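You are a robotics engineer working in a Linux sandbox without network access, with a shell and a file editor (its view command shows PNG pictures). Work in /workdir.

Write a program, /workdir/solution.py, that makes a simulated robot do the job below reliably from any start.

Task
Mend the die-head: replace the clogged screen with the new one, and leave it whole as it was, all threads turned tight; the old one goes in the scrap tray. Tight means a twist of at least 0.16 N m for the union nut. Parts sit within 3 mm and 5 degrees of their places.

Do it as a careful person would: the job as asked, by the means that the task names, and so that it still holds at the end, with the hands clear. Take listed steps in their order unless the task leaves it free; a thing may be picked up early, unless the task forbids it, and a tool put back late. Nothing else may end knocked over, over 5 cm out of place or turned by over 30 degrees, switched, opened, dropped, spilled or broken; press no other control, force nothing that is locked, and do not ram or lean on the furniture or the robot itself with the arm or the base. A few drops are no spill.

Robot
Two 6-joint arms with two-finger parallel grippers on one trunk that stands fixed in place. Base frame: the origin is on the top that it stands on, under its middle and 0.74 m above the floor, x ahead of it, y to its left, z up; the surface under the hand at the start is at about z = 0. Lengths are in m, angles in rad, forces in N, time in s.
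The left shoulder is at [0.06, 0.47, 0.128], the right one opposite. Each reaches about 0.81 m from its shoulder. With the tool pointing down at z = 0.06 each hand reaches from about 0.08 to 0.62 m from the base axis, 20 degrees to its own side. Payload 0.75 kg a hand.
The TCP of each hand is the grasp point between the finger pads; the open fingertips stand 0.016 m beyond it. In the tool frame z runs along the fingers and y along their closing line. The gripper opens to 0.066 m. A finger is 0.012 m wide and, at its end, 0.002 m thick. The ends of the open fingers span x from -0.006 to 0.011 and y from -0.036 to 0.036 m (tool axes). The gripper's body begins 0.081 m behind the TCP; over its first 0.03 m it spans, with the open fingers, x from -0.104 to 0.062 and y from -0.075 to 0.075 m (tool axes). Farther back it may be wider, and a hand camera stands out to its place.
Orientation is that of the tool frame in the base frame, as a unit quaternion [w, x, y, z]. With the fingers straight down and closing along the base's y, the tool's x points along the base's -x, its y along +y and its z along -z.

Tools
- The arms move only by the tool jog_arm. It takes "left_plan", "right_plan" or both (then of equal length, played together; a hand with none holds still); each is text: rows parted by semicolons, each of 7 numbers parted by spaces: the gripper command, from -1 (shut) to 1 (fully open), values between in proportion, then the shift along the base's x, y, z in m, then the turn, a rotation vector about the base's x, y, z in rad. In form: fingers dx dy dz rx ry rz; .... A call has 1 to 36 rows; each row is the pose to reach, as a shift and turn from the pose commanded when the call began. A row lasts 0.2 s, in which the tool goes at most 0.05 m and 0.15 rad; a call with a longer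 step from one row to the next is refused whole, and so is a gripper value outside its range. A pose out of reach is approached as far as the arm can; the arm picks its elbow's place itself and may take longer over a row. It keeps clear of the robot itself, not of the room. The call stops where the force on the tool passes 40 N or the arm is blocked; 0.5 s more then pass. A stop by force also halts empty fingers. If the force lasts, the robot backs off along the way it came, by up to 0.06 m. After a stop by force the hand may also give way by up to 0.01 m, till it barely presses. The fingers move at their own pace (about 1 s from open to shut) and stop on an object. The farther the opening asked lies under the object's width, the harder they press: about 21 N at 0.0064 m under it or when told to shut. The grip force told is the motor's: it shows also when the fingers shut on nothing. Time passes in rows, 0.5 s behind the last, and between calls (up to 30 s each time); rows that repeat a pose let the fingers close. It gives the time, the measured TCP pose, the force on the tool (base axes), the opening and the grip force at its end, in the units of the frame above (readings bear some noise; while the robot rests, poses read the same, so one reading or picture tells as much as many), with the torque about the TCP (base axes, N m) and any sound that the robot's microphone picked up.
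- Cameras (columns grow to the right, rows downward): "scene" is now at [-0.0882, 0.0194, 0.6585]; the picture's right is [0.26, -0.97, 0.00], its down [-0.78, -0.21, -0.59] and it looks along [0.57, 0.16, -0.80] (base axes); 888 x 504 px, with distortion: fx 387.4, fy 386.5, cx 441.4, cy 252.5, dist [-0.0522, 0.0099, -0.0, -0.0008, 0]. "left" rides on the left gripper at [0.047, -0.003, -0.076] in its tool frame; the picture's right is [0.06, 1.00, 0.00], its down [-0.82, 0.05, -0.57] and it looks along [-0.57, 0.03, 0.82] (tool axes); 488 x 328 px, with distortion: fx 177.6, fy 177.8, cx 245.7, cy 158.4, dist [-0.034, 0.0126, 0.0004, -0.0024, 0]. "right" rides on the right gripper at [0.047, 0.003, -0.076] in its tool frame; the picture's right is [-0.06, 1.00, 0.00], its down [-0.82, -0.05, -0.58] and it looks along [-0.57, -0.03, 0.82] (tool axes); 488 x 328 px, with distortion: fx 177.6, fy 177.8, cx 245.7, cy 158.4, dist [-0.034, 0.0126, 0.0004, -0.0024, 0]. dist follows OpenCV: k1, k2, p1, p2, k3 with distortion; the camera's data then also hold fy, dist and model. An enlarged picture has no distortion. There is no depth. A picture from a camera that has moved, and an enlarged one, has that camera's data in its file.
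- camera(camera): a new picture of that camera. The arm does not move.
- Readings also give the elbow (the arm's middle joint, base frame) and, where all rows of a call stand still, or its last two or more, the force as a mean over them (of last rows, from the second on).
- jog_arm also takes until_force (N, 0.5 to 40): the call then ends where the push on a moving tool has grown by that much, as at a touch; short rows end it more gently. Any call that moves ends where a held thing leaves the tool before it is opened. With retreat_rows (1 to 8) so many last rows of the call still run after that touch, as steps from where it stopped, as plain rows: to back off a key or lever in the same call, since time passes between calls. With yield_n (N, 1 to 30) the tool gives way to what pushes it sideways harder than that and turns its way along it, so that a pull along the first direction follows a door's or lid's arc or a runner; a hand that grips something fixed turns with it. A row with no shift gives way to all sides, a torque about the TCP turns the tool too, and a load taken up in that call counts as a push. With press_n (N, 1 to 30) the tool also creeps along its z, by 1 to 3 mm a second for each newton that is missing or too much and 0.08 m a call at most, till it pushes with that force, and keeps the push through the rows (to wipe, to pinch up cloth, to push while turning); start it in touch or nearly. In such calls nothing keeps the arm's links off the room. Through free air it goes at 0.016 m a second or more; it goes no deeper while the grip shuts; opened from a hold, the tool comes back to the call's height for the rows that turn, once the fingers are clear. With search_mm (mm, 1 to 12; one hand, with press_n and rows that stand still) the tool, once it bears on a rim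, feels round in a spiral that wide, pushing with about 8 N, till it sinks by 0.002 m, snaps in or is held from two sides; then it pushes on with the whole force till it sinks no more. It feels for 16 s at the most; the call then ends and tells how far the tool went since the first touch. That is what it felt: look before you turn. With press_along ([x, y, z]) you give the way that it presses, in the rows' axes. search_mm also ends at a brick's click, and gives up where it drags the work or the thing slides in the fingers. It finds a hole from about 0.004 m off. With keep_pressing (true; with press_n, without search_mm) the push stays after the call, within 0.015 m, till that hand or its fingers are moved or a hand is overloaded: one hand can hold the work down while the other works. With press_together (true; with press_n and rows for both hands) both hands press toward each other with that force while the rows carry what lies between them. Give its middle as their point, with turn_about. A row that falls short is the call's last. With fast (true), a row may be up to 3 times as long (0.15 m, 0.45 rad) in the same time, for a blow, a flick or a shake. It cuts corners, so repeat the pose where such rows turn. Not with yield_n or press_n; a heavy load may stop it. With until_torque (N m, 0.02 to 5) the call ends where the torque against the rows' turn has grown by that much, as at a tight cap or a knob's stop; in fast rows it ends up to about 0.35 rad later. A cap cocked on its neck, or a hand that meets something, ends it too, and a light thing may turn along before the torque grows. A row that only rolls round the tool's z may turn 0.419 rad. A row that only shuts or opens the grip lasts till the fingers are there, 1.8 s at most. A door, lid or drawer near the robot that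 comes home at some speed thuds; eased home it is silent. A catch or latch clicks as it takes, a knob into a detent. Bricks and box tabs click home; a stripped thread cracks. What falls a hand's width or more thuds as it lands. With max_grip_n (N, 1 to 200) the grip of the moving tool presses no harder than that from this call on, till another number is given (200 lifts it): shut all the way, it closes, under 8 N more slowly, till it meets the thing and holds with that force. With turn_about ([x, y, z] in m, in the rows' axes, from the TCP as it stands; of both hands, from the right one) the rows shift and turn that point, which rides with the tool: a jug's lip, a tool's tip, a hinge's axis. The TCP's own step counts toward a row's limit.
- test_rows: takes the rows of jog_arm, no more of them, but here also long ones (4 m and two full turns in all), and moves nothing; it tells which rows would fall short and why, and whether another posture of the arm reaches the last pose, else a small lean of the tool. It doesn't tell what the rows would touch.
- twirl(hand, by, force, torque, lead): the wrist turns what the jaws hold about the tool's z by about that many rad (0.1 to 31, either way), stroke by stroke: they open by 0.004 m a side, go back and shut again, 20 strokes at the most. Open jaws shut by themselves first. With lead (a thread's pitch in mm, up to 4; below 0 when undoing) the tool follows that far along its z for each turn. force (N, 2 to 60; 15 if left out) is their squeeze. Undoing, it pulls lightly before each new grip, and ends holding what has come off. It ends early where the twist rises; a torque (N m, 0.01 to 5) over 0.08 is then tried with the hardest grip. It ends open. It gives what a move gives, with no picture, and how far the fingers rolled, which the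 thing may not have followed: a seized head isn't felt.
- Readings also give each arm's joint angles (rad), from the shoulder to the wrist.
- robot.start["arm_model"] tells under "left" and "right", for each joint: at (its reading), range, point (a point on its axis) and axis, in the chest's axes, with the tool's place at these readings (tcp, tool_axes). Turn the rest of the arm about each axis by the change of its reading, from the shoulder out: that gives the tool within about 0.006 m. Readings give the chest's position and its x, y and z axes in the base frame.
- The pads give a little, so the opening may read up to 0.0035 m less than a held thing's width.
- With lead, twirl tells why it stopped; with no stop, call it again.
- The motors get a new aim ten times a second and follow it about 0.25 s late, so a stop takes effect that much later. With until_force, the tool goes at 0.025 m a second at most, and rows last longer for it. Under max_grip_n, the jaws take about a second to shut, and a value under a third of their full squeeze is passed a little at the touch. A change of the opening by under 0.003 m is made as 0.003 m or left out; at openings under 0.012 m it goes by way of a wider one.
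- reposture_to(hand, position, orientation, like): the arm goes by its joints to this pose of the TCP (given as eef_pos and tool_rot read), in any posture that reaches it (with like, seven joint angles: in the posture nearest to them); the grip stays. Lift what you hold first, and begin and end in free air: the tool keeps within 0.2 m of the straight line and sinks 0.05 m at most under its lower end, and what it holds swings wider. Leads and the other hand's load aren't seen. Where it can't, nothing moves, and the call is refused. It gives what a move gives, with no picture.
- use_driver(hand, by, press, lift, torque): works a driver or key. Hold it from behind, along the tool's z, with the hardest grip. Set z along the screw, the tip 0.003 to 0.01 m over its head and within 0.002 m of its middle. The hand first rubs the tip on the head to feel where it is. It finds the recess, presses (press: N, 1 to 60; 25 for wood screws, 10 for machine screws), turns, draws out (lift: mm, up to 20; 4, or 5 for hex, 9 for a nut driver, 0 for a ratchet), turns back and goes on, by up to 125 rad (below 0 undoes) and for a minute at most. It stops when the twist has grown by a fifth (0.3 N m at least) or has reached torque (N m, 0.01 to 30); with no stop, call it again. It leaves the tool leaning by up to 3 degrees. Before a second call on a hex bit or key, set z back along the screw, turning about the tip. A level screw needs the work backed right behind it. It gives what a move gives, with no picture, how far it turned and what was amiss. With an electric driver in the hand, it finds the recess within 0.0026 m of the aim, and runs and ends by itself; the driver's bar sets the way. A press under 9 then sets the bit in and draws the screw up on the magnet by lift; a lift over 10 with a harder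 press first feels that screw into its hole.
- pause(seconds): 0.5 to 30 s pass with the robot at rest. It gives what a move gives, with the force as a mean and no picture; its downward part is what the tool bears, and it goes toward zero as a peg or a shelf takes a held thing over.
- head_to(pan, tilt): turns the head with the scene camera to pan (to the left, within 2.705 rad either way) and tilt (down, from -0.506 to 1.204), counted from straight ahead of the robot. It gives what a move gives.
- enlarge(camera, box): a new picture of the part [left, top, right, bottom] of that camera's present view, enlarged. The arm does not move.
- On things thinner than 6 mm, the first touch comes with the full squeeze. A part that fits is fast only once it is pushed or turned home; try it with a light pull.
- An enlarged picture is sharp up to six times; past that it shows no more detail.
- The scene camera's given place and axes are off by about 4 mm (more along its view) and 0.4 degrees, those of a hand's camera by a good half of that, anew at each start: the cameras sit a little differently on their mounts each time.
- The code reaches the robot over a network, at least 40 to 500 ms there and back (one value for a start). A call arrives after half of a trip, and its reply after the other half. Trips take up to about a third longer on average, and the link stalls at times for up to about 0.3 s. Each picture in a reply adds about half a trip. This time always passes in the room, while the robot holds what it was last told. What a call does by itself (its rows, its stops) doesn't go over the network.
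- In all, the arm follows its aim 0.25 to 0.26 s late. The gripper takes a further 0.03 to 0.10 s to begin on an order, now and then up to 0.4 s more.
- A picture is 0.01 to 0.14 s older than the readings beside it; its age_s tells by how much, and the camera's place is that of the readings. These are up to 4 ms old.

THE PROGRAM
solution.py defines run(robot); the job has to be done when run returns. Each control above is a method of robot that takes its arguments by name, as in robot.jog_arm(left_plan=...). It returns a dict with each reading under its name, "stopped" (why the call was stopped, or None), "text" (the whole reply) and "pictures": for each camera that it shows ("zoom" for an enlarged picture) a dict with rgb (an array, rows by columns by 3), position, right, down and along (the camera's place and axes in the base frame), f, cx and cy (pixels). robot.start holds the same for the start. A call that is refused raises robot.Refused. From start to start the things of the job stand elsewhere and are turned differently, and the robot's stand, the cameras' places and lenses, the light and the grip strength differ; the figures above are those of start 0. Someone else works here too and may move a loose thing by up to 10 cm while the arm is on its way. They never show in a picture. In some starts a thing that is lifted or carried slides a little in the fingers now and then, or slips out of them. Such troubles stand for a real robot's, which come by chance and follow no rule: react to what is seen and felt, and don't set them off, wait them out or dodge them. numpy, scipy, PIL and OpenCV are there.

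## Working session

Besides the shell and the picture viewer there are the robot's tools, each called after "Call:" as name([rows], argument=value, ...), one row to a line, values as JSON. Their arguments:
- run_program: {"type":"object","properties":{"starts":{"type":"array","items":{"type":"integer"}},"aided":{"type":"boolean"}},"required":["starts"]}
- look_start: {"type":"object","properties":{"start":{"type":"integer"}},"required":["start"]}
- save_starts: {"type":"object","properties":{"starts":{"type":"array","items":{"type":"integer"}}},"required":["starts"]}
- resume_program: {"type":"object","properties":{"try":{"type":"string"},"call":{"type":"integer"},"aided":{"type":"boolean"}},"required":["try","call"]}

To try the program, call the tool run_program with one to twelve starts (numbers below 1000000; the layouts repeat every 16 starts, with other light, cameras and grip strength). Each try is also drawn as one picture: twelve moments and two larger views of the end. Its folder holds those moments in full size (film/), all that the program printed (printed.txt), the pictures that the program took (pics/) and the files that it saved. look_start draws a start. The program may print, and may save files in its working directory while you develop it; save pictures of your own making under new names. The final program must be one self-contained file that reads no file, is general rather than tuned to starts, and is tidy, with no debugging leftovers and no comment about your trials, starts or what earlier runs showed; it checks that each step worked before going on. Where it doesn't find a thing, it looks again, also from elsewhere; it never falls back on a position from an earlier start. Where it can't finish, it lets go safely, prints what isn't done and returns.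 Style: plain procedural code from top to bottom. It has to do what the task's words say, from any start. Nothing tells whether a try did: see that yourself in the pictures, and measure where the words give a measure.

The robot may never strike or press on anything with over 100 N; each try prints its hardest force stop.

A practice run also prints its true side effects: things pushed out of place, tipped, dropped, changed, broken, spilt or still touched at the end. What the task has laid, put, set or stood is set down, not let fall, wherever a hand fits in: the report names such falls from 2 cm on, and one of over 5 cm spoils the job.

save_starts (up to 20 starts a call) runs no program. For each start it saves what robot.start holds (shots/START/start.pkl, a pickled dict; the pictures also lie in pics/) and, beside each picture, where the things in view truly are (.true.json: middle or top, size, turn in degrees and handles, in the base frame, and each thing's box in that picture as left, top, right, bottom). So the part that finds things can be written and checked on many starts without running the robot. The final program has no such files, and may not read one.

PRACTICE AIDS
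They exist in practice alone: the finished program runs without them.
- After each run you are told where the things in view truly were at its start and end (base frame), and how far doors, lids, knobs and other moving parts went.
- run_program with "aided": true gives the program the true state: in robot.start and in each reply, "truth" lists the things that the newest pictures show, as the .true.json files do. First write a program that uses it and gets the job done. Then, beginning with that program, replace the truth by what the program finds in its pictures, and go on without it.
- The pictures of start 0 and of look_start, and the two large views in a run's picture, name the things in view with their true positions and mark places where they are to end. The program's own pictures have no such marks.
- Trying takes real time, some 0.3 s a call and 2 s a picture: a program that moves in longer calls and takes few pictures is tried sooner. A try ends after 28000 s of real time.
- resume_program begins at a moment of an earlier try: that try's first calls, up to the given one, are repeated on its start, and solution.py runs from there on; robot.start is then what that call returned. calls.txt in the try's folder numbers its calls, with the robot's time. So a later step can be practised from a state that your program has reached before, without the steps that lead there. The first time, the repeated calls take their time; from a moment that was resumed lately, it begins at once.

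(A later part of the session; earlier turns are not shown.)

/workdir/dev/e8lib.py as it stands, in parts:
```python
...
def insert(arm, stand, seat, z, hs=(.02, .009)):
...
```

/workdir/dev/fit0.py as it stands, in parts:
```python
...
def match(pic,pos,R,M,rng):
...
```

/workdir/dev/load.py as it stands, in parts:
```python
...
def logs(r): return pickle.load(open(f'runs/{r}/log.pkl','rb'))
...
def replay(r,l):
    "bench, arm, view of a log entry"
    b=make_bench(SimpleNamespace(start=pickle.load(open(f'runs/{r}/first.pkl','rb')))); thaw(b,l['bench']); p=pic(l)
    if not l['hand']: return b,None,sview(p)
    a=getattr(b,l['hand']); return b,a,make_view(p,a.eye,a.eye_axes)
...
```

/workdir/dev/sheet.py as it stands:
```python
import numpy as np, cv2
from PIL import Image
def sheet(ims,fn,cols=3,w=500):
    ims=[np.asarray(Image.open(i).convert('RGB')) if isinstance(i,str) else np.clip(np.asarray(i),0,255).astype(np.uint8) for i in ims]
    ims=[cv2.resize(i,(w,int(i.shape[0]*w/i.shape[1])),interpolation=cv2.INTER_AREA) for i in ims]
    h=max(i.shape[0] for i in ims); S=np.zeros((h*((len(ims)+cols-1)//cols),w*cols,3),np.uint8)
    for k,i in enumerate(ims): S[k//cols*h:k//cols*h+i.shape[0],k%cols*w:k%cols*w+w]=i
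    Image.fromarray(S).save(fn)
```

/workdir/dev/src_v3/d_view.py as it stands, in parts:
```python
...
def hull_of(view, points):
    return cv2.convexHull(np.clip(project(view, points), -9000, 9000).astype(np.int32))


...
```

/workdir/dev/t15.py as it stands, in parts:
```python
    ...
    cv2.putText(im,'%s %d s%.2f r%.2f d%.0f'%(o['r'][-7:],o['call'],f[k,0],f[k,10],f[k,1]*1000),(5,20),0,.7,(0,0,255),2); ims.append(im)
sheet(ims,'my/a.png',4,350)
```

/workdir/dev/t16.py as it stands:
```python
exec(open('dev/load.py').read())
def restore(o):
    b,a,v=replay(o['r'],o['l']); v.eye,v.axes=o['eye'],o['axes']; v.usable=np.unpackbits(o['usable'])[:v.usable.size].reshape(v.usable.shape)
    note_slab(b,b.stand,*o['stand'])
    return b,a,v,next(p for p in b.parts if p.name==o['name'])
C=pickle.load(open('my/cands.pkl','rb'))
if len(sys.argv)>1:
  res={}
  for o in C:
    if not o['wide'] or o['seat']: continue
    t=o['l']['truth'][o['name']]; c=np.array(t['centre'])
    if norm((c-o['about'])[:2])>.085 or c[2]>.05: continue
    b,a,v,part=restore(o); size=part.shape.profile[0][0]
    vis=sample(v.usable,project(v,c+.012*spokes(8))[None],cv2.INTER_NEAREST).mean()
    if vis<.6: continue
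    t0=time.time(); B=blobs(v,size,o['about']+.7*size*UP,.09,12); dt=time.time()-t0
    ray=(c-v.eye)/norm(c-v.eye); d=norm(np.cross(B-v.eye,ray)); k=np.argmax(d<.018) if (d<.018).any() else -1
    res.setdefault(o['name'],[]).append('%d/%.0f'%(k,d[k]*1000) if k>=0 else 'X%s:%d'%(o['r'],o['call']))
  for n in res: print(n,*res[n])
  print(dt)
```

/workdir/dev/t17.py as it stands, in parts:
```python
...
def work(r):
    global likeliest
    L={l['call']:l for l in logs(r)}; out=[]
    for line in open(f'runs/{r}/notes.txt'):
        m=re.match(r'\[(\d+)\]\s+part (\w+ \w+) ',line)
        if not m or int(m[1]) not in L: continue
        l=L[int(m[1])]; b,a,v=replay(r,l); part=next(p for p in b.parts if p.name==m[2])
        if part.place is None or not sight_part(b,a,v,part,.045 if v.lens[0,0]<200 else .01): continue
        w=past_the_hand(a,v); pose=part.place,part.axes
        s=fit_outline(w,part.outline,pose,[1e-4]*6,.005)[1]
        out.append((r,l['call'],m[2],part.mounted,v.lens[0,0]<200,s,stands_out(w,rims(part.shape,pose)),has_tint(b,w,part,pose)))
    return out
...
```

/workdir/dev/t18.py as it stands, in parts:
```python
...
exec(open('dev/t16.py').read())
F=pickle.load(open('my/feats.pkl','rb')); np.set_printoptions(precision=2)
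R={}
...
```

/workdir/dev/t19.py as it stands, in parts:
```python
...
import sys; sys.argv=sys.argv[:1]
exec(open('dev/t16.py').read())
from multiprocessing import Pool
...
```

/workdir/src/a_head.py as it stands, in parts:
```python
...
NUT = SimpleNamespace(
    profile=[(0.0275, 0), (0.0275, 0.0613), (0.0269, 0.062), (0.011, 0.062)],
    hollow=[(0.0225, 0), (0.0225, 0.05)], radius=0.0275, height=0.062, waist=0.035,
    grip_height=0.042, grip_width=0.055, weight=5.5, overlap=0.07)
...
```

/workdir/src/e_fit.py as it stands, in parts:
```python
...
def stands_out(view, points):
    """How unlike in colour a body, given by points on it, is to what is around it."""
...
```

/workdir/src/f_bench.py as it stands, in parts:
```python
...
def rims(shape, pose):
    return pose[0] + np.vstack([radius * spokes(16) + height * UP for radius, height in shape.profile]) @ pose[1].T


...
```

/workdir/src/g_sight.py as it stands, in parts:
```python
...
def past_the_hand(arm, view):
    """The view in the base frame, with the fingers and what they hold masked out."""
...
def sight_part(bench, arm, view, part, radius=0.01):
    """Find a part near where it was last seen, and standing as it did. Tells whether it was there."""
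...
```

Call:
run_program(starts=[100,101,102,103,104,105,106,107,108,109,110,111])

```text
start 100: the program ran to its end; ended at 1747 s after 680 calls; force stops 0; side effects: none; picture: runs/031_start100/film.png
truly, at the start (base frame, m): die head stand middle [0.557, 0.259, 0.02], turned 72.0 degrees; new screen middle [0.565, -0.187, 0.015], turned -78.0 degrees; strand die middle [0.557, 0.259, 0.083], turned 72.0 degrees; union nut middle [0.557, 0.259, 0.053], turned 72.0 degrees; scrap tray top [0.574, 0.019, 0.004], turned 143.0 degrees; die head leaflet middle [0.206, 0.019, 0.133], turned 93.0 degrees; spares tray middle [0.515, -0.248, 0.006], turned 93.0 degrees; scrap tray middle [0.574, 0.019, 0.006], turned 143.0 degrees
truly, at the end (base frame, m): die head stand middle [0.557, 0.259, 0.02], turned 72.0 degrees; new screen middle [0.557, 0.259, 0.045], turned -72.0 degrees; breaker plate middle [0.557, 0.259, 0.061], turned 74.0 degrees; strand die middle [0.558, 0.259, 0.083], turned 72.0 degrees; union nut middle [0.332, 0.08, 0.027], turned 82.0 degrees; clogged screen middle [0.546, 0.045, 0.015], turned 54.0 degrees; scrap tray top [0.574, 0.019, 0.004], turned 143.0 degrees; spares tray middle [0.515, -0.248, 0.006], turned 93.0 degrees
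Mishap: the union nut is not where it was
Mishap: the union nut has slipped from the hand
Mishap: the union nut is lost from sight
Mishap: the union nut is lost from sight
Mishap: the union nut is lost from sight
Mishap: the union nut is lost from sight
Mishap: the union nut is lost from sight
Mishap: the union nut is lost from sight
Mishap: the union nut is lost from sight
Mishap: the union nut is lost from sight
Mishap: the union nut is lost from sight
Mishap: the union nut is lost from sight
Stopped, because it went wrong too often. Not done: Put on the new screen, the breaker plate, the strand die and the union nut. Tighten the union nut. Take the hands away and see that the clogged screen lies in the scrap tray.

start 101: the program ran to its end; ended at 996 s after 559 calls; force stops 0; side effects: none; picture: runs/031_start101/film.png
truly, at the start (base frame, m): die head stand middle [0.566, 0.267, 0.02], turned 119.0 degrees; new screen middle [0.535, -0.197, 0.015], turned 68.0 degrees; strand die middle [0.566, 0.267, 0.083], turned 119.0 degrees; union nut middle [0.566, 0.267, 0.053], turned 119.0 degrees; scrap tray top [0.541, 0.013, 0.004], turned 115.0 degrees; die head leaflet middle [0.215, 0.103, 0.133], turned 99.0 degrees; scrap tray middle [0.541, 0.013, 0.006], turned 115.0 degrees; spares tray middle [0.488, -0.257, 0.006], turned 110.0 degrees
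truly, at the end (base frame, m): die head stand middle [0.566, 0.267, 0.02], turned 119.0 degrees; strand die middle [0.567, 0.266, 0.083], turned 119.0 degrees; union nut middle [0.566, 0.267, 0.053], turned 140.0 degrees; clogged screen middle [0.565, 0.064, 0.015], turned 101.0 degrees; scrap tray top [0.541, 0.013, 0.004], turned 115.0 degrees; spares tray middle [0.488, -0.257, 0.006], turned 110.0 degrees
The new screen is in, the union nut is tight, and the clogged screen is in the scrap tray.

start 102: the program ran to its end; ended at 787 s after 495 calls; force stops 0; side effects: none; picture: runs/031_start102/film.png
truly, at the start (base frame, m): die head stand middle [0.451, 0.231, 0.02], turned 114.0 degrees; new screen middle [0.497, -0.313, 0.015], turned -97.0 degrees; strand die middle [0.451, 0.231, 0.083], turned 114.0 degrees; union nut middle [0.451, 0.231, 0.053], turned 114.0 degrees; scrap tray top [0.546, -0.035, 0.004], turned 88.0 degrees; die head leaflet middle [0.193, -0.047, 0.133], turned 84.0 degrees; scrap tray middle [0.546, -0.035, 0.006], turned 88.0 degrees; spares tray middle [0.504, -0.271, 0.006], turned 123.0 degrees
truly, at the end (base frame, m): die head stand middle [0.451, 0.231, 0.02], turned 114.0 degrees; strand die middle [0.452, 0.231, 0.083], turned 114.0 degrees; union nut middle [0.451, 0.231, 0.053], turned -42.0 degrees; clogged screen middle [0.489, 0.007, 0.015], turned 99.0 degrees; scrap tray top [0.546, -0.035, 0.004], turned 88.0 degrees; spares tray middle [0.504, -0.272, 0.006], turned 123.0 degrees
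The new screen is in, the union nut is tight, and the clogged screen is in the scrap tray.

start 103: the program ran to its end; ended at 845 s after 498 calls; force stops 0; side effects: none; picture: runs/031_start103/film.png
truly, at the start (base frame, m): die head stand middle [0.464, 0.301, 0.02], turned 119.0 degrees; new screen middle [0.558, -0.224, 0.015], turned -93.0 degrees; strand die middle [0.464, 0.301, 0.083], turned 119.0 degrees; union nut middle [0.464, 0.301, 0.053], turned 119.0 degrees; scrap tray top [0.45, 0.044, 0.004], turned 87.0 degrees; die head leaflet middle [0.208, 0.106, 0.133], turned 86.0 degrees; spares tray middle [0.494, -0.17, 0.006], turned 71.0 degrees; scrap tray middle [0.45, 0.044, 0.006], turned 87.0 degrees
truly, at the end (base frame, m): die head stand middle [0.464, 0.302, 0.02], turned 119.0 degrees; strand die middle [0.464, 0.302, 0.083], turned 119.0 degrees; union nut middle [0.464, 0.302, 0.053], turned 139.0 degrees; clogged screen middle [0.392, 0.085, 0.015], turned 93.0 degrees; scrap tray top [0.45, 0.044, 0.004], turned 87.0 degrees
Mishap: the new screen is not where it was
The new screen is in, the union nut is tight, and the clogged screen is in the scrap tray.

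start 104: the program ran to its end; ended at 737 s after 504 calls; force stops 0; side effects: none; picture: runs/031_start104/film.png
truly, at the start (base frame, m): die head stand middle [0.451, 0.244, 0.02], turned 89.0 degrees; new screen middle [0.57, -0.236, 0.015], turned -62.0 degrees; strand die middle [0.451, 0.244, 0.083], turned 89.0 degrees; union nut middle [0.451, 0.244, 0.053], turned 89.0 degrees; scrap tray top [0.515, 0.027, 0.004], turned -104.0 degrees; die head leaflet middle [0.224, 0.069, 0.133], turned 101.0 degrees; scrap tray middle [0.515, 0.027, 0.006], turned -104.0 degrees; spares tray middle [0.532, -0.282, 0.006], turned 113.0 degrees
truly, at the end (base frame, m): die head stand middle [0.451, 0.244, 0.02], turned 89.0 degrees; strand die middle [0.451, 0.245, 0.083], turned 90.0 degrees; union nut middle [0.451, 0.244, 0.053], turned 112.0 degrees; clogged screen middle [0.478, 0.063, 0.015], turned 75.0 degrees; scrap tray top [0.515, 0.027, 0.004], turned -104.0 degrees; spares tray middle [0.532, -0.281, 0.006], turned 113.0 degrees
The new screen is in, the union nut is tight, and the clogged screen is in the scrap tray.

start 105: the program ran to its end; ended at 824 s after 493 calls; force stops 0; side effects: none; picture: runs/031_start105/film.png
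truly, at the start (base frame, m): die head stand middle [0.422, 0.257, 0.02], turned 87.0 degrees; new screen middle [0.512, -0.299, 0.015], turned -87.0 degrees; strand die middle [0.422, 0.257, 0.083], turned 87.0 degrees; union nut middle [0.422, 0.257, 0.053], turned 87.0 degrees; scrap tray top [0.496, 0.015, 0.004], turned 159.0 degrees; spares tray middle [0.535, -0.273, 0.006], turned 81.0 degrees; die head leaflet middle [0.208, 0.015, 0.133], turned 89.0 degrees; scrap tray middle [0.496, 0.015, 0.006], turned 159.0 degrees
truly, at the end (base frame, m): die head stand middle [0.422, 0.257, 0.02], turned 86.0 degrees; strand die middle [0.423, 0.257, 0.083], turned 87.0 degrees; union nut middle [0.422, 0.257, 0.053], turned -72.0 degrees; clogged screen middle [0.47, 0.058, 0.015], turned 72.0 degrees; scrap tray top [0.496, 0.015, 0.004], turned 159.0 degrees; spares tray middle [0.535, -0.273, 0.006], turned 81.0 degrees
The new screen is in, the union nut is tight, and the clogged screen is in the scrap tray.

start 106: the program ran to its end; ended at 800 s after 501 calls; force stops 0; side effects: none; picture: runs/031_start106/film.png
truly, at the start (base frame, m): die head stand middle [0.416, 0.205, 0.02], turned 113.0 degrees; new screen middle [0.417, -0.283, 0.015], turned 3.0 degrees; strand die middle [0.416, 0.205, 0.083], turned 113.0 degrees; union nut middle [0.416, 0.205, 0.053], turned 113.0 degrees; scrap tray top [0.528, -0.019, 0.004], turned 68.0 degrees; die head leaflet middle [0.158, -0.061, 0.133], turned 90.0 degrees; scrap tray middle [0.528, -0.019, 0.006], turned 68.0 degrees; spares tray middle [0.471, -0.306, 0.006], turned 99.0 degrees
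truly, at the end (base frame, m): die head stand middle [0.416, 0.205, 0.02], turned 113.0 degrees; strand die middle [0.416, 0.205, 0.083], turned 113.0 degrees; union nut middle [0.416, 0.205, 0.053], turned -43.0 degrees; clogged screen middle [0.488, 0.039, 0.015], turned 105.0 degrees; scrap tray top [0.528, -0.019, 0.004], turned 68.0 degrees; spares tray middle [0.471, -0.306, 0.006], turned 99.0 degrees
The new screen is in, the union nut is tight, and the clogged screen is in the scrap tray.

start 107: the program ran to its end; ended at 752 s after 469 calls; force stops 0; side effects: none; picture: runs/031_start107/film.png
truly, at the start (base frame, m): die head stand middle [0.468, 0.244, 0.02], turned 125.0 degrees; new screen middle [0.572, -0.273, 0.015], turned 111.0 degrees; strand die middle [0.468, 0.244, 0.083], turned 125.0 degrees; union nut middle [0.468, 0.244, 0.053], turned 125.0 degrees; scrap tray top [0.493, -0.012, 0.004], turned 165.0 degrees; die head leaflet middle [0.191, 0.014, 0.133], turned 92.0 degrees; scrap tray middle [0.493, -0.012, 0.006], turned 165.0 degrees
truly, at the end (base frame, m): die head stand middle [0.468, 0.244, 0.02], turned 125.0 degrees; strand die middle [0.468, 0.244, 0.083], turned 125.0 degrees; union nut middle [0.468, 0.244, 0.053], turned 140.0 degrees; clogged screen middle [0.476, 0.023, 0.015], turned 108.0 degrees; scrap tray top [0.493, -0.012, 0.004], turned 165.0 degrees
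The new screen is in, the union nut is tight, and the clogged screen is in the scrap tray.

start 108: the program ran to its end; ended at 739 s after 468 calls; force stops 0; side effects: none; picture: runs/031_start108/film.png
truly, at the start (base frame, m): die head stand middle [0.494, 0.258, 0.02], turned 122.0 degrees; new screen middle [0.445, -0.255, 0.015], turned 20.0 degrees; strand die middle [0.494, 0.258, 0.083], turned 122.0 degrees; union nut middle [0.494, 0.258, 0.053], turned 122.0 degrees; scrap tray top [0.515, -0.002, 0.004], turned -149.0 degrees; die head leaflet middle [0.217, -0.044, 0.133], turned 100.0 degrees; scrap tray middle [0.515, -0.002, 0.006], turned -149.0 degrees; spares tray middle [0.528, -0.263, 0.006], turned 109.0 degrees
truly, at the end (base frame, m): die head stand middle [0.493, 0.258, 0.02], turned 122.0 degrees; strand die middle [0.493, 0.259, 0.083], turned 121.0 degrees; union nut middle [0.493, 0.258, 0.053], turned -16.0 degrees; clogged screen middle [0.452, 0.028, 0.015], turned 99.0 degrees; scrap tray top [0.515, -0.002, 0.004], turned -149.0 degrees; spares tray middle [0.528, -0.263, 0.006], turned 110.0 degrees
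The new screen is in, the union nut is tight, and the clogged screen is in the scrap tray.

start 109: the program ran to its end; ended at 2087 s after 747 calls; force stops 0; side effects: none; picture: runs/031_start109/film.png
truly, at the start (base frame, m): die head stand middle [0.067, 0.247, 0.02], turned 90.0 degrees; new screen middle [0.062, -0.144, 0.015], turned -104.0 degrees; strand die middle [0.067, 0.247, 0.083], turned 90.0 degrees; union nut middle [0.067, 0.247, 0.053], turned 90.0 degrees; scrap tray top [0.183, 0.058, 0.004], turned -92.0 degrees
truly, at the end (base frame, m): die head stand middle [0.067, 0.247, 0.02], turned 90.0 degrees; new screen middle [0.066, 0.247, 0.045], turned -97.0 degrees; breaker plate middle [0.067, 0.247, 0.061], turned 88.0 degrees; strand die middle [0.067, 0.247, 0.083], turned 82.0 degrees; union nut middle [0.312, 0.484, 0.028], turned 71.0 degrees; clogged screen middle [0.185, 0.059, 0.015], turned 105.0 degrees; scrap tray top [0.183, 0.058, 0.004], turned -92.0 degrees
Mishap: the new screen has slipped from the hand
Mishap: the new screen has slipped from the hand
Mishap: the strand die is not seen in the hand
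Mishap: the strand die has slipped from the hand
Mishap: the union nut has slipped from the hand
Mishap: the union nut is lost from sight
Mishap: the union nut is lost from sight
Mishap: the union nut is lost from sight
Mishap: the union nut is lost from sight
Mishap: the union nut is lost from sight
Mishap: the union nut is lost from sight
Mishap: the union nut is lost from sight
Mishap: the union nut is lost from sight
Mishap: the union nut is lost from sight
Stopped, because it went wrong too often. Not done: Put on the new screen, the breaker plate, the strand die and the union nut. Tighten the union nut. Take the hands away and see that the clogged screen lies in the scrap tray.

start 110: the program ran to its end; ended at 902 s after 514 calls; force stops 0; side effects: none; picture: runs/031_start110/film.png
truly, at the start (base frame, m): die head stand middle [0.479, 0.271, 0.02], turned 93.0 degrees; new screen middle [0.43, -0.204, 0.015], turned 80.0 degrees; strand die middle [0.479, 0.271, 0.083], turned 93.0 degrees; union nut middle [0.479, 0.271, 0.053], turned 93.0 degrees; scrap tray top [0.461, 0.04, 0.004], turned -135.0 degrees; die head leaflet middle [0.198, 0.047, 0.133], turned 88.0 degrees; scrap tray middle [0.461, 0.04, 0.006], turned -135.0 degrees; spares tray middle [0.501, -0.248, 0.006], turned 101.0 degrees
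truly, at the end (base frame, m): die head stand middle [0.479, 0.271, 0.02], turned 93.0 degrees; strand die middle [0.48, 0.271, 0.083], turned 92.0 degrees; union nut middle [0.479, 0.271, 0.053], turned -61.0 degrees; clogged screen middle [0.45, 0.089, 0.015], turned 74.0 degrees; scrap tray top [0.461, 0.04, 0.004], turned -135.0 degrees; spares tray middle [0.501, -0.248, 0.006], turned 101.0 degrees
Mishap: the new screen has to be taken another way
The new screen is in, the union nut is tight, and the clogged screen is in the scrap tray.

start 111: the program ran to its end; ended at 721 s after 484 calls; force stops 0; side effects: none; picture: runs/031_start111/film.png
truly, at the start (base frame, m): die head stand middle [0.484, 0.22, 0.02], turned 87.0 degrees; new screen middle [0.422, -0.235, 0.015], turned -39.0 degrees; strand die middle [0.484, 0.22, 0.083], turned 87.0 degrees; union nut middle [0.484, 0.22, 0.053], turned 87.0 degrees; scrap tray top [0.485, -0.002, 0.004], turned -125.0 degrees; die head leaflet middle [0.187, -0.004, 0.133], turned 92.0 degrees; scrap tray middle [0.485, -0.002, 0.006], turned -125.0 degrees; spares tray middle [0.483, -0.286, 0.006], turned 82.0 degrees
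truly, at the end (base frame, m): die head stand middle [0.484, 0.22, 0.02], turned 87.0 degrees; strand die middle [0.484, 0.22, 0.083], turned 88.0 degrees; union nut middle [0.484, 0.22, 0.053], turned 110.0 degrees; clogged screen middle [0.465, 0.045, 0.015], turned 71.0 degrees; scrap tray top [0.485, -0.002, 0.004], turned -125.0 degrees; spares tray middle [0.483, -0.286, 0.006], turned 82.0 degrees
The new screen is in, the union nut is tight, and the clogged screen is in the scrap tray.
```

```bash
cd /workdir; cp solution.py dev/solution_031.py; ls runs/031_start100/pics | sed -n '195,330p' | grep png | xargs; head -3 runs/031_start100/calls.txt; grep -vn "jog_arm$\|enlarge$\|camera$" runs/031_start100/calls.txt | head -24 | cut -d: -f2 | xargs
```

```text
365_zoom.png 370_zoom.png 374_left.png 376_zoom.png 378_zoom.png 380_zoom.png 383_zoom.png 385_zoom.png 387_zoom.png 390_zoom.png 392_zoom.png 396_zoom.png 400_left.png 407_scene.png 410_left.png 413_scene.png 416_left.png 419_zoom.png 422_left.png 425_zoom.png 427_zoom.png 430_zoom.png 441_scene.png 444_left.png 447_zoom.png 451_left.png 454_zoom.png 459_zoom.png 460_left.png 467_scene.png 470_left.png 473_zoom.png 477_left.png 480_zoom.png 484_zoom.png 485_left.png 493_scene.png 496_left.png 499_zoom.png 502_left.png 506_zoom.png 510_zoom.png 511_left.png 519_scene.png 522_left.png 525_zoom.png 528_zoom.png 532_zoom.png 535_left.png 538_zoom.png 542_zoom.png 543_left.png 551_scene.png 554_left.png 557_zoom.png 560_left.png 564_zoom.png 568_zoom.png 570_zoom.png 572_zoom.png 573_left.png 580_scene.png 583_left.png 586_zoom.png 589_left.png 593_zoom.png 597_zoom.png 598_left.png
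1 3.9 s jog_arm
2 4.8 s reposture_to
3 5.1 s enlarge
2 4.8 s reposture_to 5 11.0 s reposture_to 7 12.8 s head_to 361 575.3 s reposture_to 362 576.5 s head_to 368 592.7 s head_to 394 649.2 s reposture_to 395 650.5 s head_to 418 746.0 s reposture_to 419 747.2 s head_to 442 842.4 s reposture_to 443 843.6 s head_to 466 935.5 s reposture_to 467 936.7 s head_to 496 1056.1 s reposture_to 497 1057.2 s head_to 524 1152.5 s reposture_to 525 1153.6 s head_to 548 1246.8 s reposture_to 549 1248.0 s head_to 564 1321.0 s head_to 593 1428.3 s reposture_to 594 1429.5 s head_to 617 1510.9 s reposture_to
```

View /workdir/runs/031_start100/film.png

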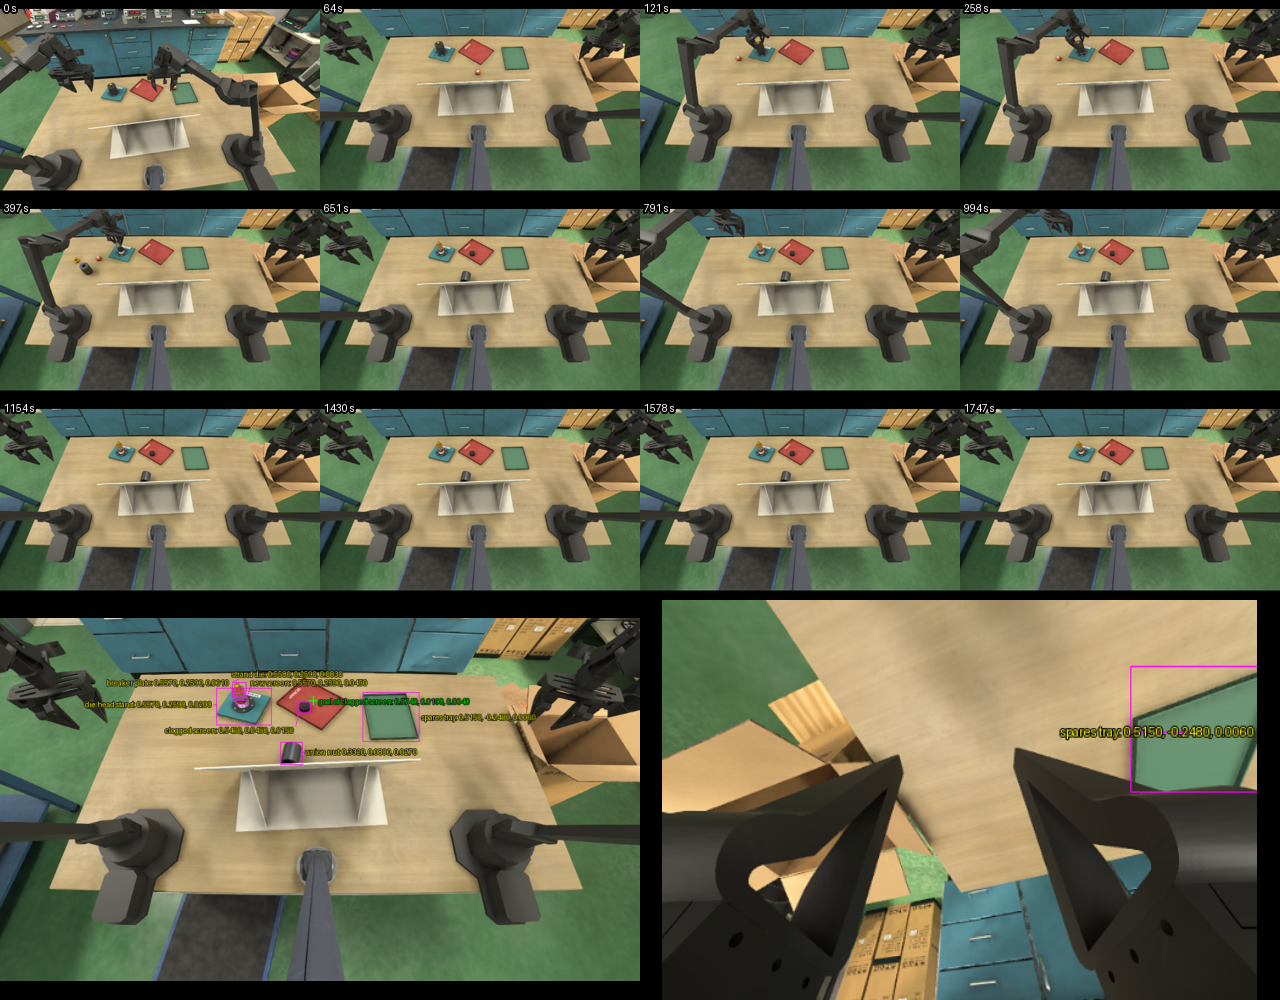

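```bash
cd /workdir; ls runs/031_start109/pics | grep png | tail -n 62 | head -30 | xargs; cat > dev/p2.py <<'EOF'
# p2.py run:from:to (numbers of the files in pics/)
import sys,glob,cv2,numpy as np; sys.path.insert(0,'dev')
from sheet import sheet
ims=[]
for a in sys.argv[1:]:
    r,lo,hi=a.split(':')
    for f in sorted(glob.glob(f'runs/{r}/pics/*.png')):
        n=int(f.split('/')[-1].split('_')[0])
        if int(lo)<=n<=int(hi): im=cv2.imread(f)[...,::-1].copy(); cv2.putText(im,str(n),(5,25),0,.9,(0,0,255),2); ims.append(im)
sheet(ims,'my/a.png',min(len(ims),3 if len(ims)<10 else 4),440 if len(ims)<10 else 350)
EOF
python dev/p2.py 031_start100:430:460 031_start109:680:740 && echo ok
```

```text
591_scene.png 594_left.png 597_zoom.png 600_zoom.png 603_left.png 607_zoom.png 612_zoom.png 613_left.png 620_scene.png 623_left.png 626_zoom.png 629_zoom.png 632_left.png 636_zoom.png 641_zoom.png 642_left.png 649_scene.png 652_left.png 655_zoom.png 658_zoom.png 661_zoom.png 664_left.png 668_zoom.png 672_zoom.png 673_left.png 680_scene.png 683_left.png 686_zoom.png 689_left.png 692_zoom.png
ok
```

View /workdir/my/a.png

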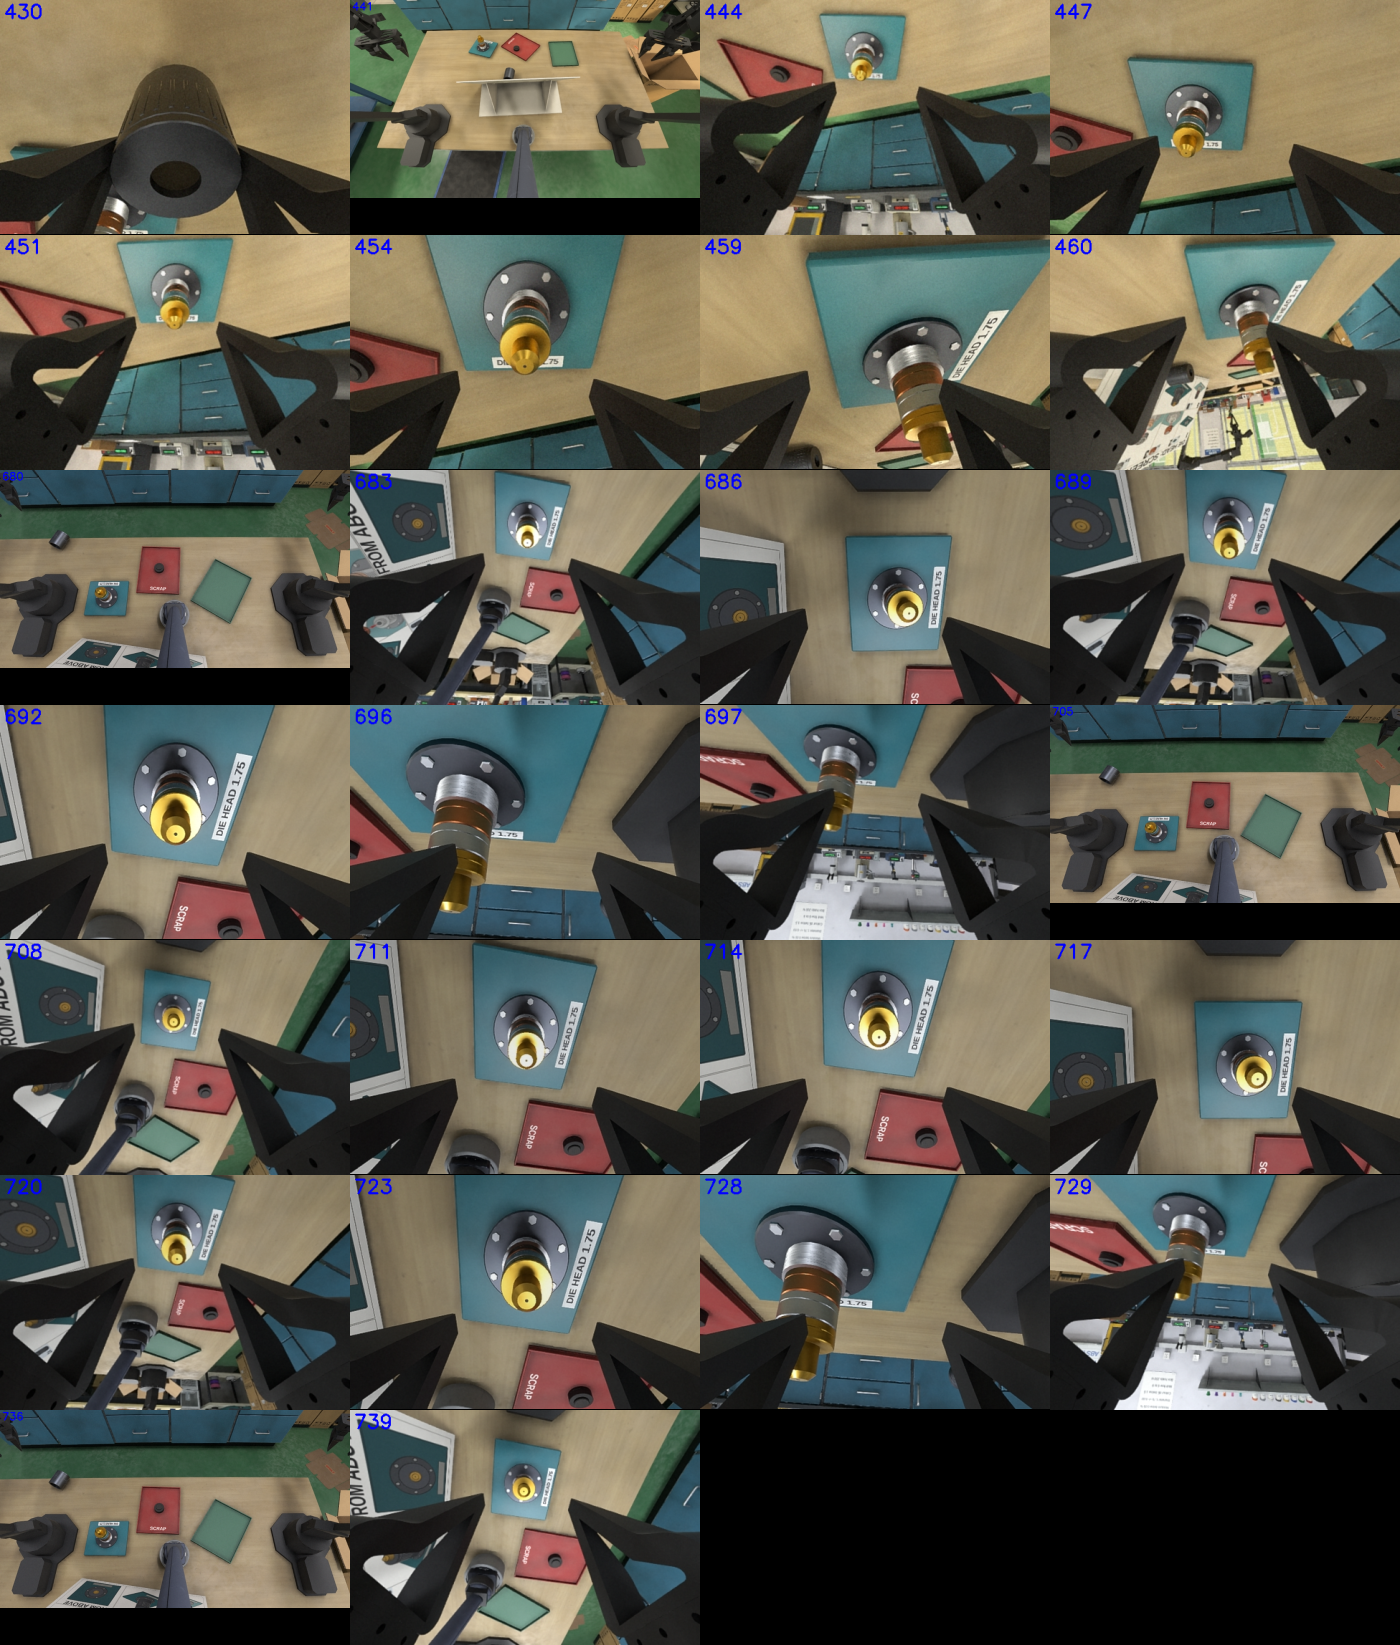

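```bash
cd /workdir; sed -n '384,394p' runs/031_start100/calls.txt | xargs; grep -n reposture runs/031_start109/calls.txt | cut -d: -f2 | head -8 | xargs; cat > solution.py <<'EOF'
def run(robot):
    s = robot.start
    print(s.get("stopped"), s["left_eef_pos"], s["left_contact_force"], s["left_opening"], [l for l in s["text"].split("\n") if "ound" in l or "eard" in l])
    for _ in range(3):
        r = robot.camera(camera="scene")
        print(r["t"] if "t" in r else "", [(t["centre"], t.get("tilt")) for t in r["truth"] if t["name"] == "union nut"])
        robot.pause(seconds=1)
EOF
cat > dev/t20.py <<'EOF'
# tint percentiles of true sightings and false nut fits
import sys; sys.argv=sys.argv[:1]
exec(open('dev/t16.py').read())
import re; np.set_printoptions(precision=2)
def tint(view,part,pose):
    cover = cv2.fillConvexPoly(np.zeros_like(view.usable), hull_of(view, rims(part.shape, pose)), 1) & view.usable
    if not cover.any(): return np.zeros(4)
    red, green, blue = np.log(view.rgb[cover > 0] + 8).T
    light = np.log(np.percentile(view.rgb[view.usable > 0].max(1), 75) + 8)
    return np.r_[np.percentile(red - blue, [15,85]), np.median(green) - light, np.percentile(green,85)-np.percentile(green,15)]
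R={}
for f in sorted(glob.glob('runs/02[68]*/notes.txt')+glob.glob('runs/027*/notes.txt')[1:2]):
    r=f.split('/')[1]; L={l['call']:l for l in logs(r)}; k=0
    for line in open(f):
        m=re.match(r'\[(\d+)\]\s+part (\w+ \w+) ',line)
        if not m or int(m[1]) not in L: continue
        l=L[int(m[1])]; k+=1
        if m[2]=='union nut' and l['bench']['nut']['mounted'] and k%8: continue
        b,a,v=replay(r,l); part=next(p for p in b.parts if p.name==m[2])
        if part.place is None or not sight_part(b,a,v,part,.045 if v.lens[0,0]<200 else .01): continue
        R.setdefault((m[2],'mounted' if part.mounted else 'loose'),[]).append(tint(past_the_hand(a,v),part,(part.place,part.axes)))
F=pickle.load(open('my/feats.pkl','rb'))
for o,f in zip(C,F):
    if o['wide'] or not len(f) or o['name']!='union nut': continue
    b,a,v,part=restore(o)
    for (p,s),g in zip(o['fits'],f):
        if g[3] and s*stands_out(v,rims(NUT,p))**.7>.4: R.setdefault(('union nut','FALSE' if g[1]>.03 else 'lying'),[]).append(tint(v,part,p))
for k in sorted(R): print(k,len(R[k]),*np.percentile(R[k],[0,5,50,95,100],axis=0).T)
pickle.dump(R,open('my/tints.pkl','wb'))
EOF
OMP_NUM_THREADS=1 timeout 550 python dev/t20.py
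```

```text
384 630.2 s jog_arm 385 630.5 s enlarge 386 634.1 s jog_arm 387 635.0 s jog_arm 388 637.1 s jog_arm 389 638.6 s jog_arm 390 639.5 s jog_arm 391 640.8 s jog_arm 392 642.8 s jog_arm 393 648.3 s jog_arm 394 649.2 s reposture_to
2 3.8 s reposture_to 5 8.0 s reposture_to 32 63.8 s reposture_to 59 141.7 s reposture_to 392 754.8 s reposture_to 454 875.5 s reposture_to 499 1084.7 s reposture_to 538 1266.8 s reposture_to
('breaker plate', 'loose') 49 [-0.14 -0.13  0.01  0.1   0.1 ] [-0.04 -0.03  0.09  0.2   0.21] [-0.78 -0.74 -0.5   0.04  0.17] [0.28 0.3  0.41 0.76 0.84]
('breaker plate', 'mounted') 42 [-0.16 -0.15 -0.02  0.05  0.07] [-0.09 -0.05  0.    0.11  0.11] [-0.47 -0.38 -0.09  0.13  0.22] [0.39 0.43 0.83 1.08 1.27]
('clogged screen', 'loose') 10 [-0.05 -0.03  0.06  0.15  0.17] [0.05 0.1  0.31 0.41 0.41] [-1.21 -1.16 -1.05 -1.01 -1.01] [0.26 0.4  0.9  1.23 1.36]
('clogged screen', 'mounted') 32 [-0.09 -0.07  0.05  0.16  0.16] [-0.02  0.    0.12  0.22  0.24] [-1.51 -1.36 -1.09 -0.9  -0.87] [0.18 0.34 0.56 0.96 1.25]
('new screen', 'loose') 169 [-0.11 -0.07  0.04  0.13  0.52] [0.9  1.04 1.27 1.99 2.32] [-1.32 -1.   -0.67 -0.19  0.03] [0.85 0.97 1.22 1.91 2.19]
('new screen', 'mounted') 10 [-0.09 -0.07 -0.    0.08  0.1 ] [0.93 0.97 1.1  1.2  1.2 ] [-0.52 -0.51 -0.31 -0.12 -0.02] [1.06 1.07 1.12 1.39 1.48]
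('strand die', 'loose') 69 [0.75 0.83 1.11 1.26 1.29] [1.22 1.3  1.67 2.   2.05] [-1.05 -0.97 -0.75 -0.5  -0.45] [0.15 0.19 0.53 1.06 1.22]
('strand die', 'mounted') 50 [0.1  0.27 0.73 0.95 1.  ] [1.11 1.25 1.47 1.67 1.78] [-0.67 -0.63 -0.41 -0.16 -0.03] [0.76 0.79 1.08 1.47 1.56]
('union nut', 'FALSE') 106 [-0.6  -0.53 -0.49 -0.21  0.5 ] [-0.2  -0.14  0.39  0.95  1.04] [-0.63 -0.39 -0.23 -0.18 -0.16] [0.12 0.17 0.6  1.17 1.19]
('union nut', 'loose') 42 [-0.22 -0.21 -0.08  0.02  0.03] [0.05 0.13 0.27 0.39 0.4 ] [-1.31 -1.24 -1.11 -0.82 -0.66] [0.34 0.45 0.65 0.86 0.94]
('union nut', 'lying') 15 [-0.22 -0.22 -0.22 -0.15 -0.15] [-0.15 -0.14 -0.13  0.27  0.27] [-0.83 -0.83 -0.67 -0.65 -0.65] [0.34 0.34 0.56 0.63 0.63]
('union nut', 'mounted') 70 [-0.23 -0.22 -0.1   0.02  0.02] [-0.07  0.09  0.51  0.93  0.96] [-1.07 -1.   -0.88 -0.66 -0.57] [0.37 0.4  0.7  0.94 1.12]
```

Call:
resume_program(try="031_start100", call=386, aided=true)

```text
start 100: the program ran to its end; ended at 640 s after 6 calls; force stops 0; side effects: none; picture: runs/032_start100/film.png
truly, at the start (base frame, m): die head stand middle [0.557, 0.259, 0.02], turned 72.0 degrees; new screen middle [0.565, -0.187, 0.015], turned -78.0 degrees; strand die middle [0.557, 0.259, 0.083], turned 72.0 degrees; union nut middle [0.557, 0.259, 0.053], turned 72.0 degrees; scrap tray top [0.574, 0.019, 0.004], turned 143.0 degrees; die head leaflet middle [0.206, 0.019, 0.133], turned 93.0 degrees; spares tray middle [0.515, -0.248, 0.006], turned 93.0 degrees; scrap tray middle [0.574, 0.019, 0.006], turned 143.0 degrees
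truly, at the end (base frame, m): die head stand middle [0.557, 0.259, 0.02], turned 72.0 degrees; new screen middle [0.557, 0.259, 0.045], turned -72.0 degrees; breaker plate middle [0.557, 0.259, 0.061], turned 74.0 degrees; strand die middle [0.558, 0.259, 0.083], turned 72.0 degrees; union nut middle [0.332, 0.08, 0.027], turned 82.0 degrees; clogged screen middle [0.546, 0.045, 0.015], turned 54.0 degrees; scrap tray top [0.574, 0.019, 0.004], turned 143.0 degrees; scrap tray middle [0.574, 0.019, 0.006], turned 143.0 degrees; spares tray middle [0.515, -0.248, 0.006], turned 93.0 degrees; die head leaflet middle [0.205, 0.019, 0.133], turned 93.0 degrees
stopped in row 10 (left hand): the held thing left the tool; the commanded pose is now the measured one [0.5543, 0.288, 0.1853] [1.0, -0.3, 1.5] 0.0 []
 [([0.356, 0.247, 0.028], 90)]
 [([0.333, 0.087, 0.028], 90)]
 [([0.332, 0.08, 0.027], 90)]
```

Call:
save_starts(starts=[100,109])

```text
shots/100: start.pkl, pics/000_scene.true.json, pics/000_right.true.json, pics/000_left.true.json
shots/109: start.pkl, pics/000_scene.true.json, pics/000_right.true.json, pics/000_left.true.json
```

```bash
cd /workdir; sed -n '436,455p' runs/031_start109/calls.txt | xargs; ls runs/031_start109/pics | grep scene.png | xargs; cat runs/031_start109/pics/$(ls runs/031_start109/pics | grep scene.json | head -1) | head -c 700
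```

```text
436 842.0 s jog_arm 437 842.4 s camera 438 845.1 s jog_arm 439 845.5 s enlarge 440 847.9 s jog_arm 441 849.0 s jog_arm 442 849.3 s enlarge 443 851.5 s jog_arm 444 853.4 s jog_arm 445 853.7 s enlarge 446 858.4 s jog_arm 447 859.5 s jog_arm 448 861.8 s jog_arm 449 863.4 s jog_arm 450 864.5 s jog_arm 451 866.0 s jog_arm 452 868.1 s jog_arm 453 874.4 s jog_arm 454 875.5 s reposture_to 455 876.9 s head_to
000_scene.png 009_scene.png 010_scene.png 043_scene.png 077_scene.png 438_scene.png 502_scene.png 518_scene.png 550_scene.png 566_scene.png 591_scene.png 620_scene.png 649_scene.png 680_scene.png 705_scene.png 736_scene.png 751_scene.png 779_scene.png
{"position": [-0.1037, -0.0026, 0.6411], "right": [-0.0463, -0.9989, 0.0], "down": [-0.9309, 0.0431, -0.3626], "along": [0.3622, -0.0168, -0.9319], "f": 448.5, "cx": 441.4, "cy": 252.5, "fy": 447.5, "dist": [-0.0522, 0.0099, -0.0, -0.0008, 0], "model": "radial", "age_s": 0.093}
```

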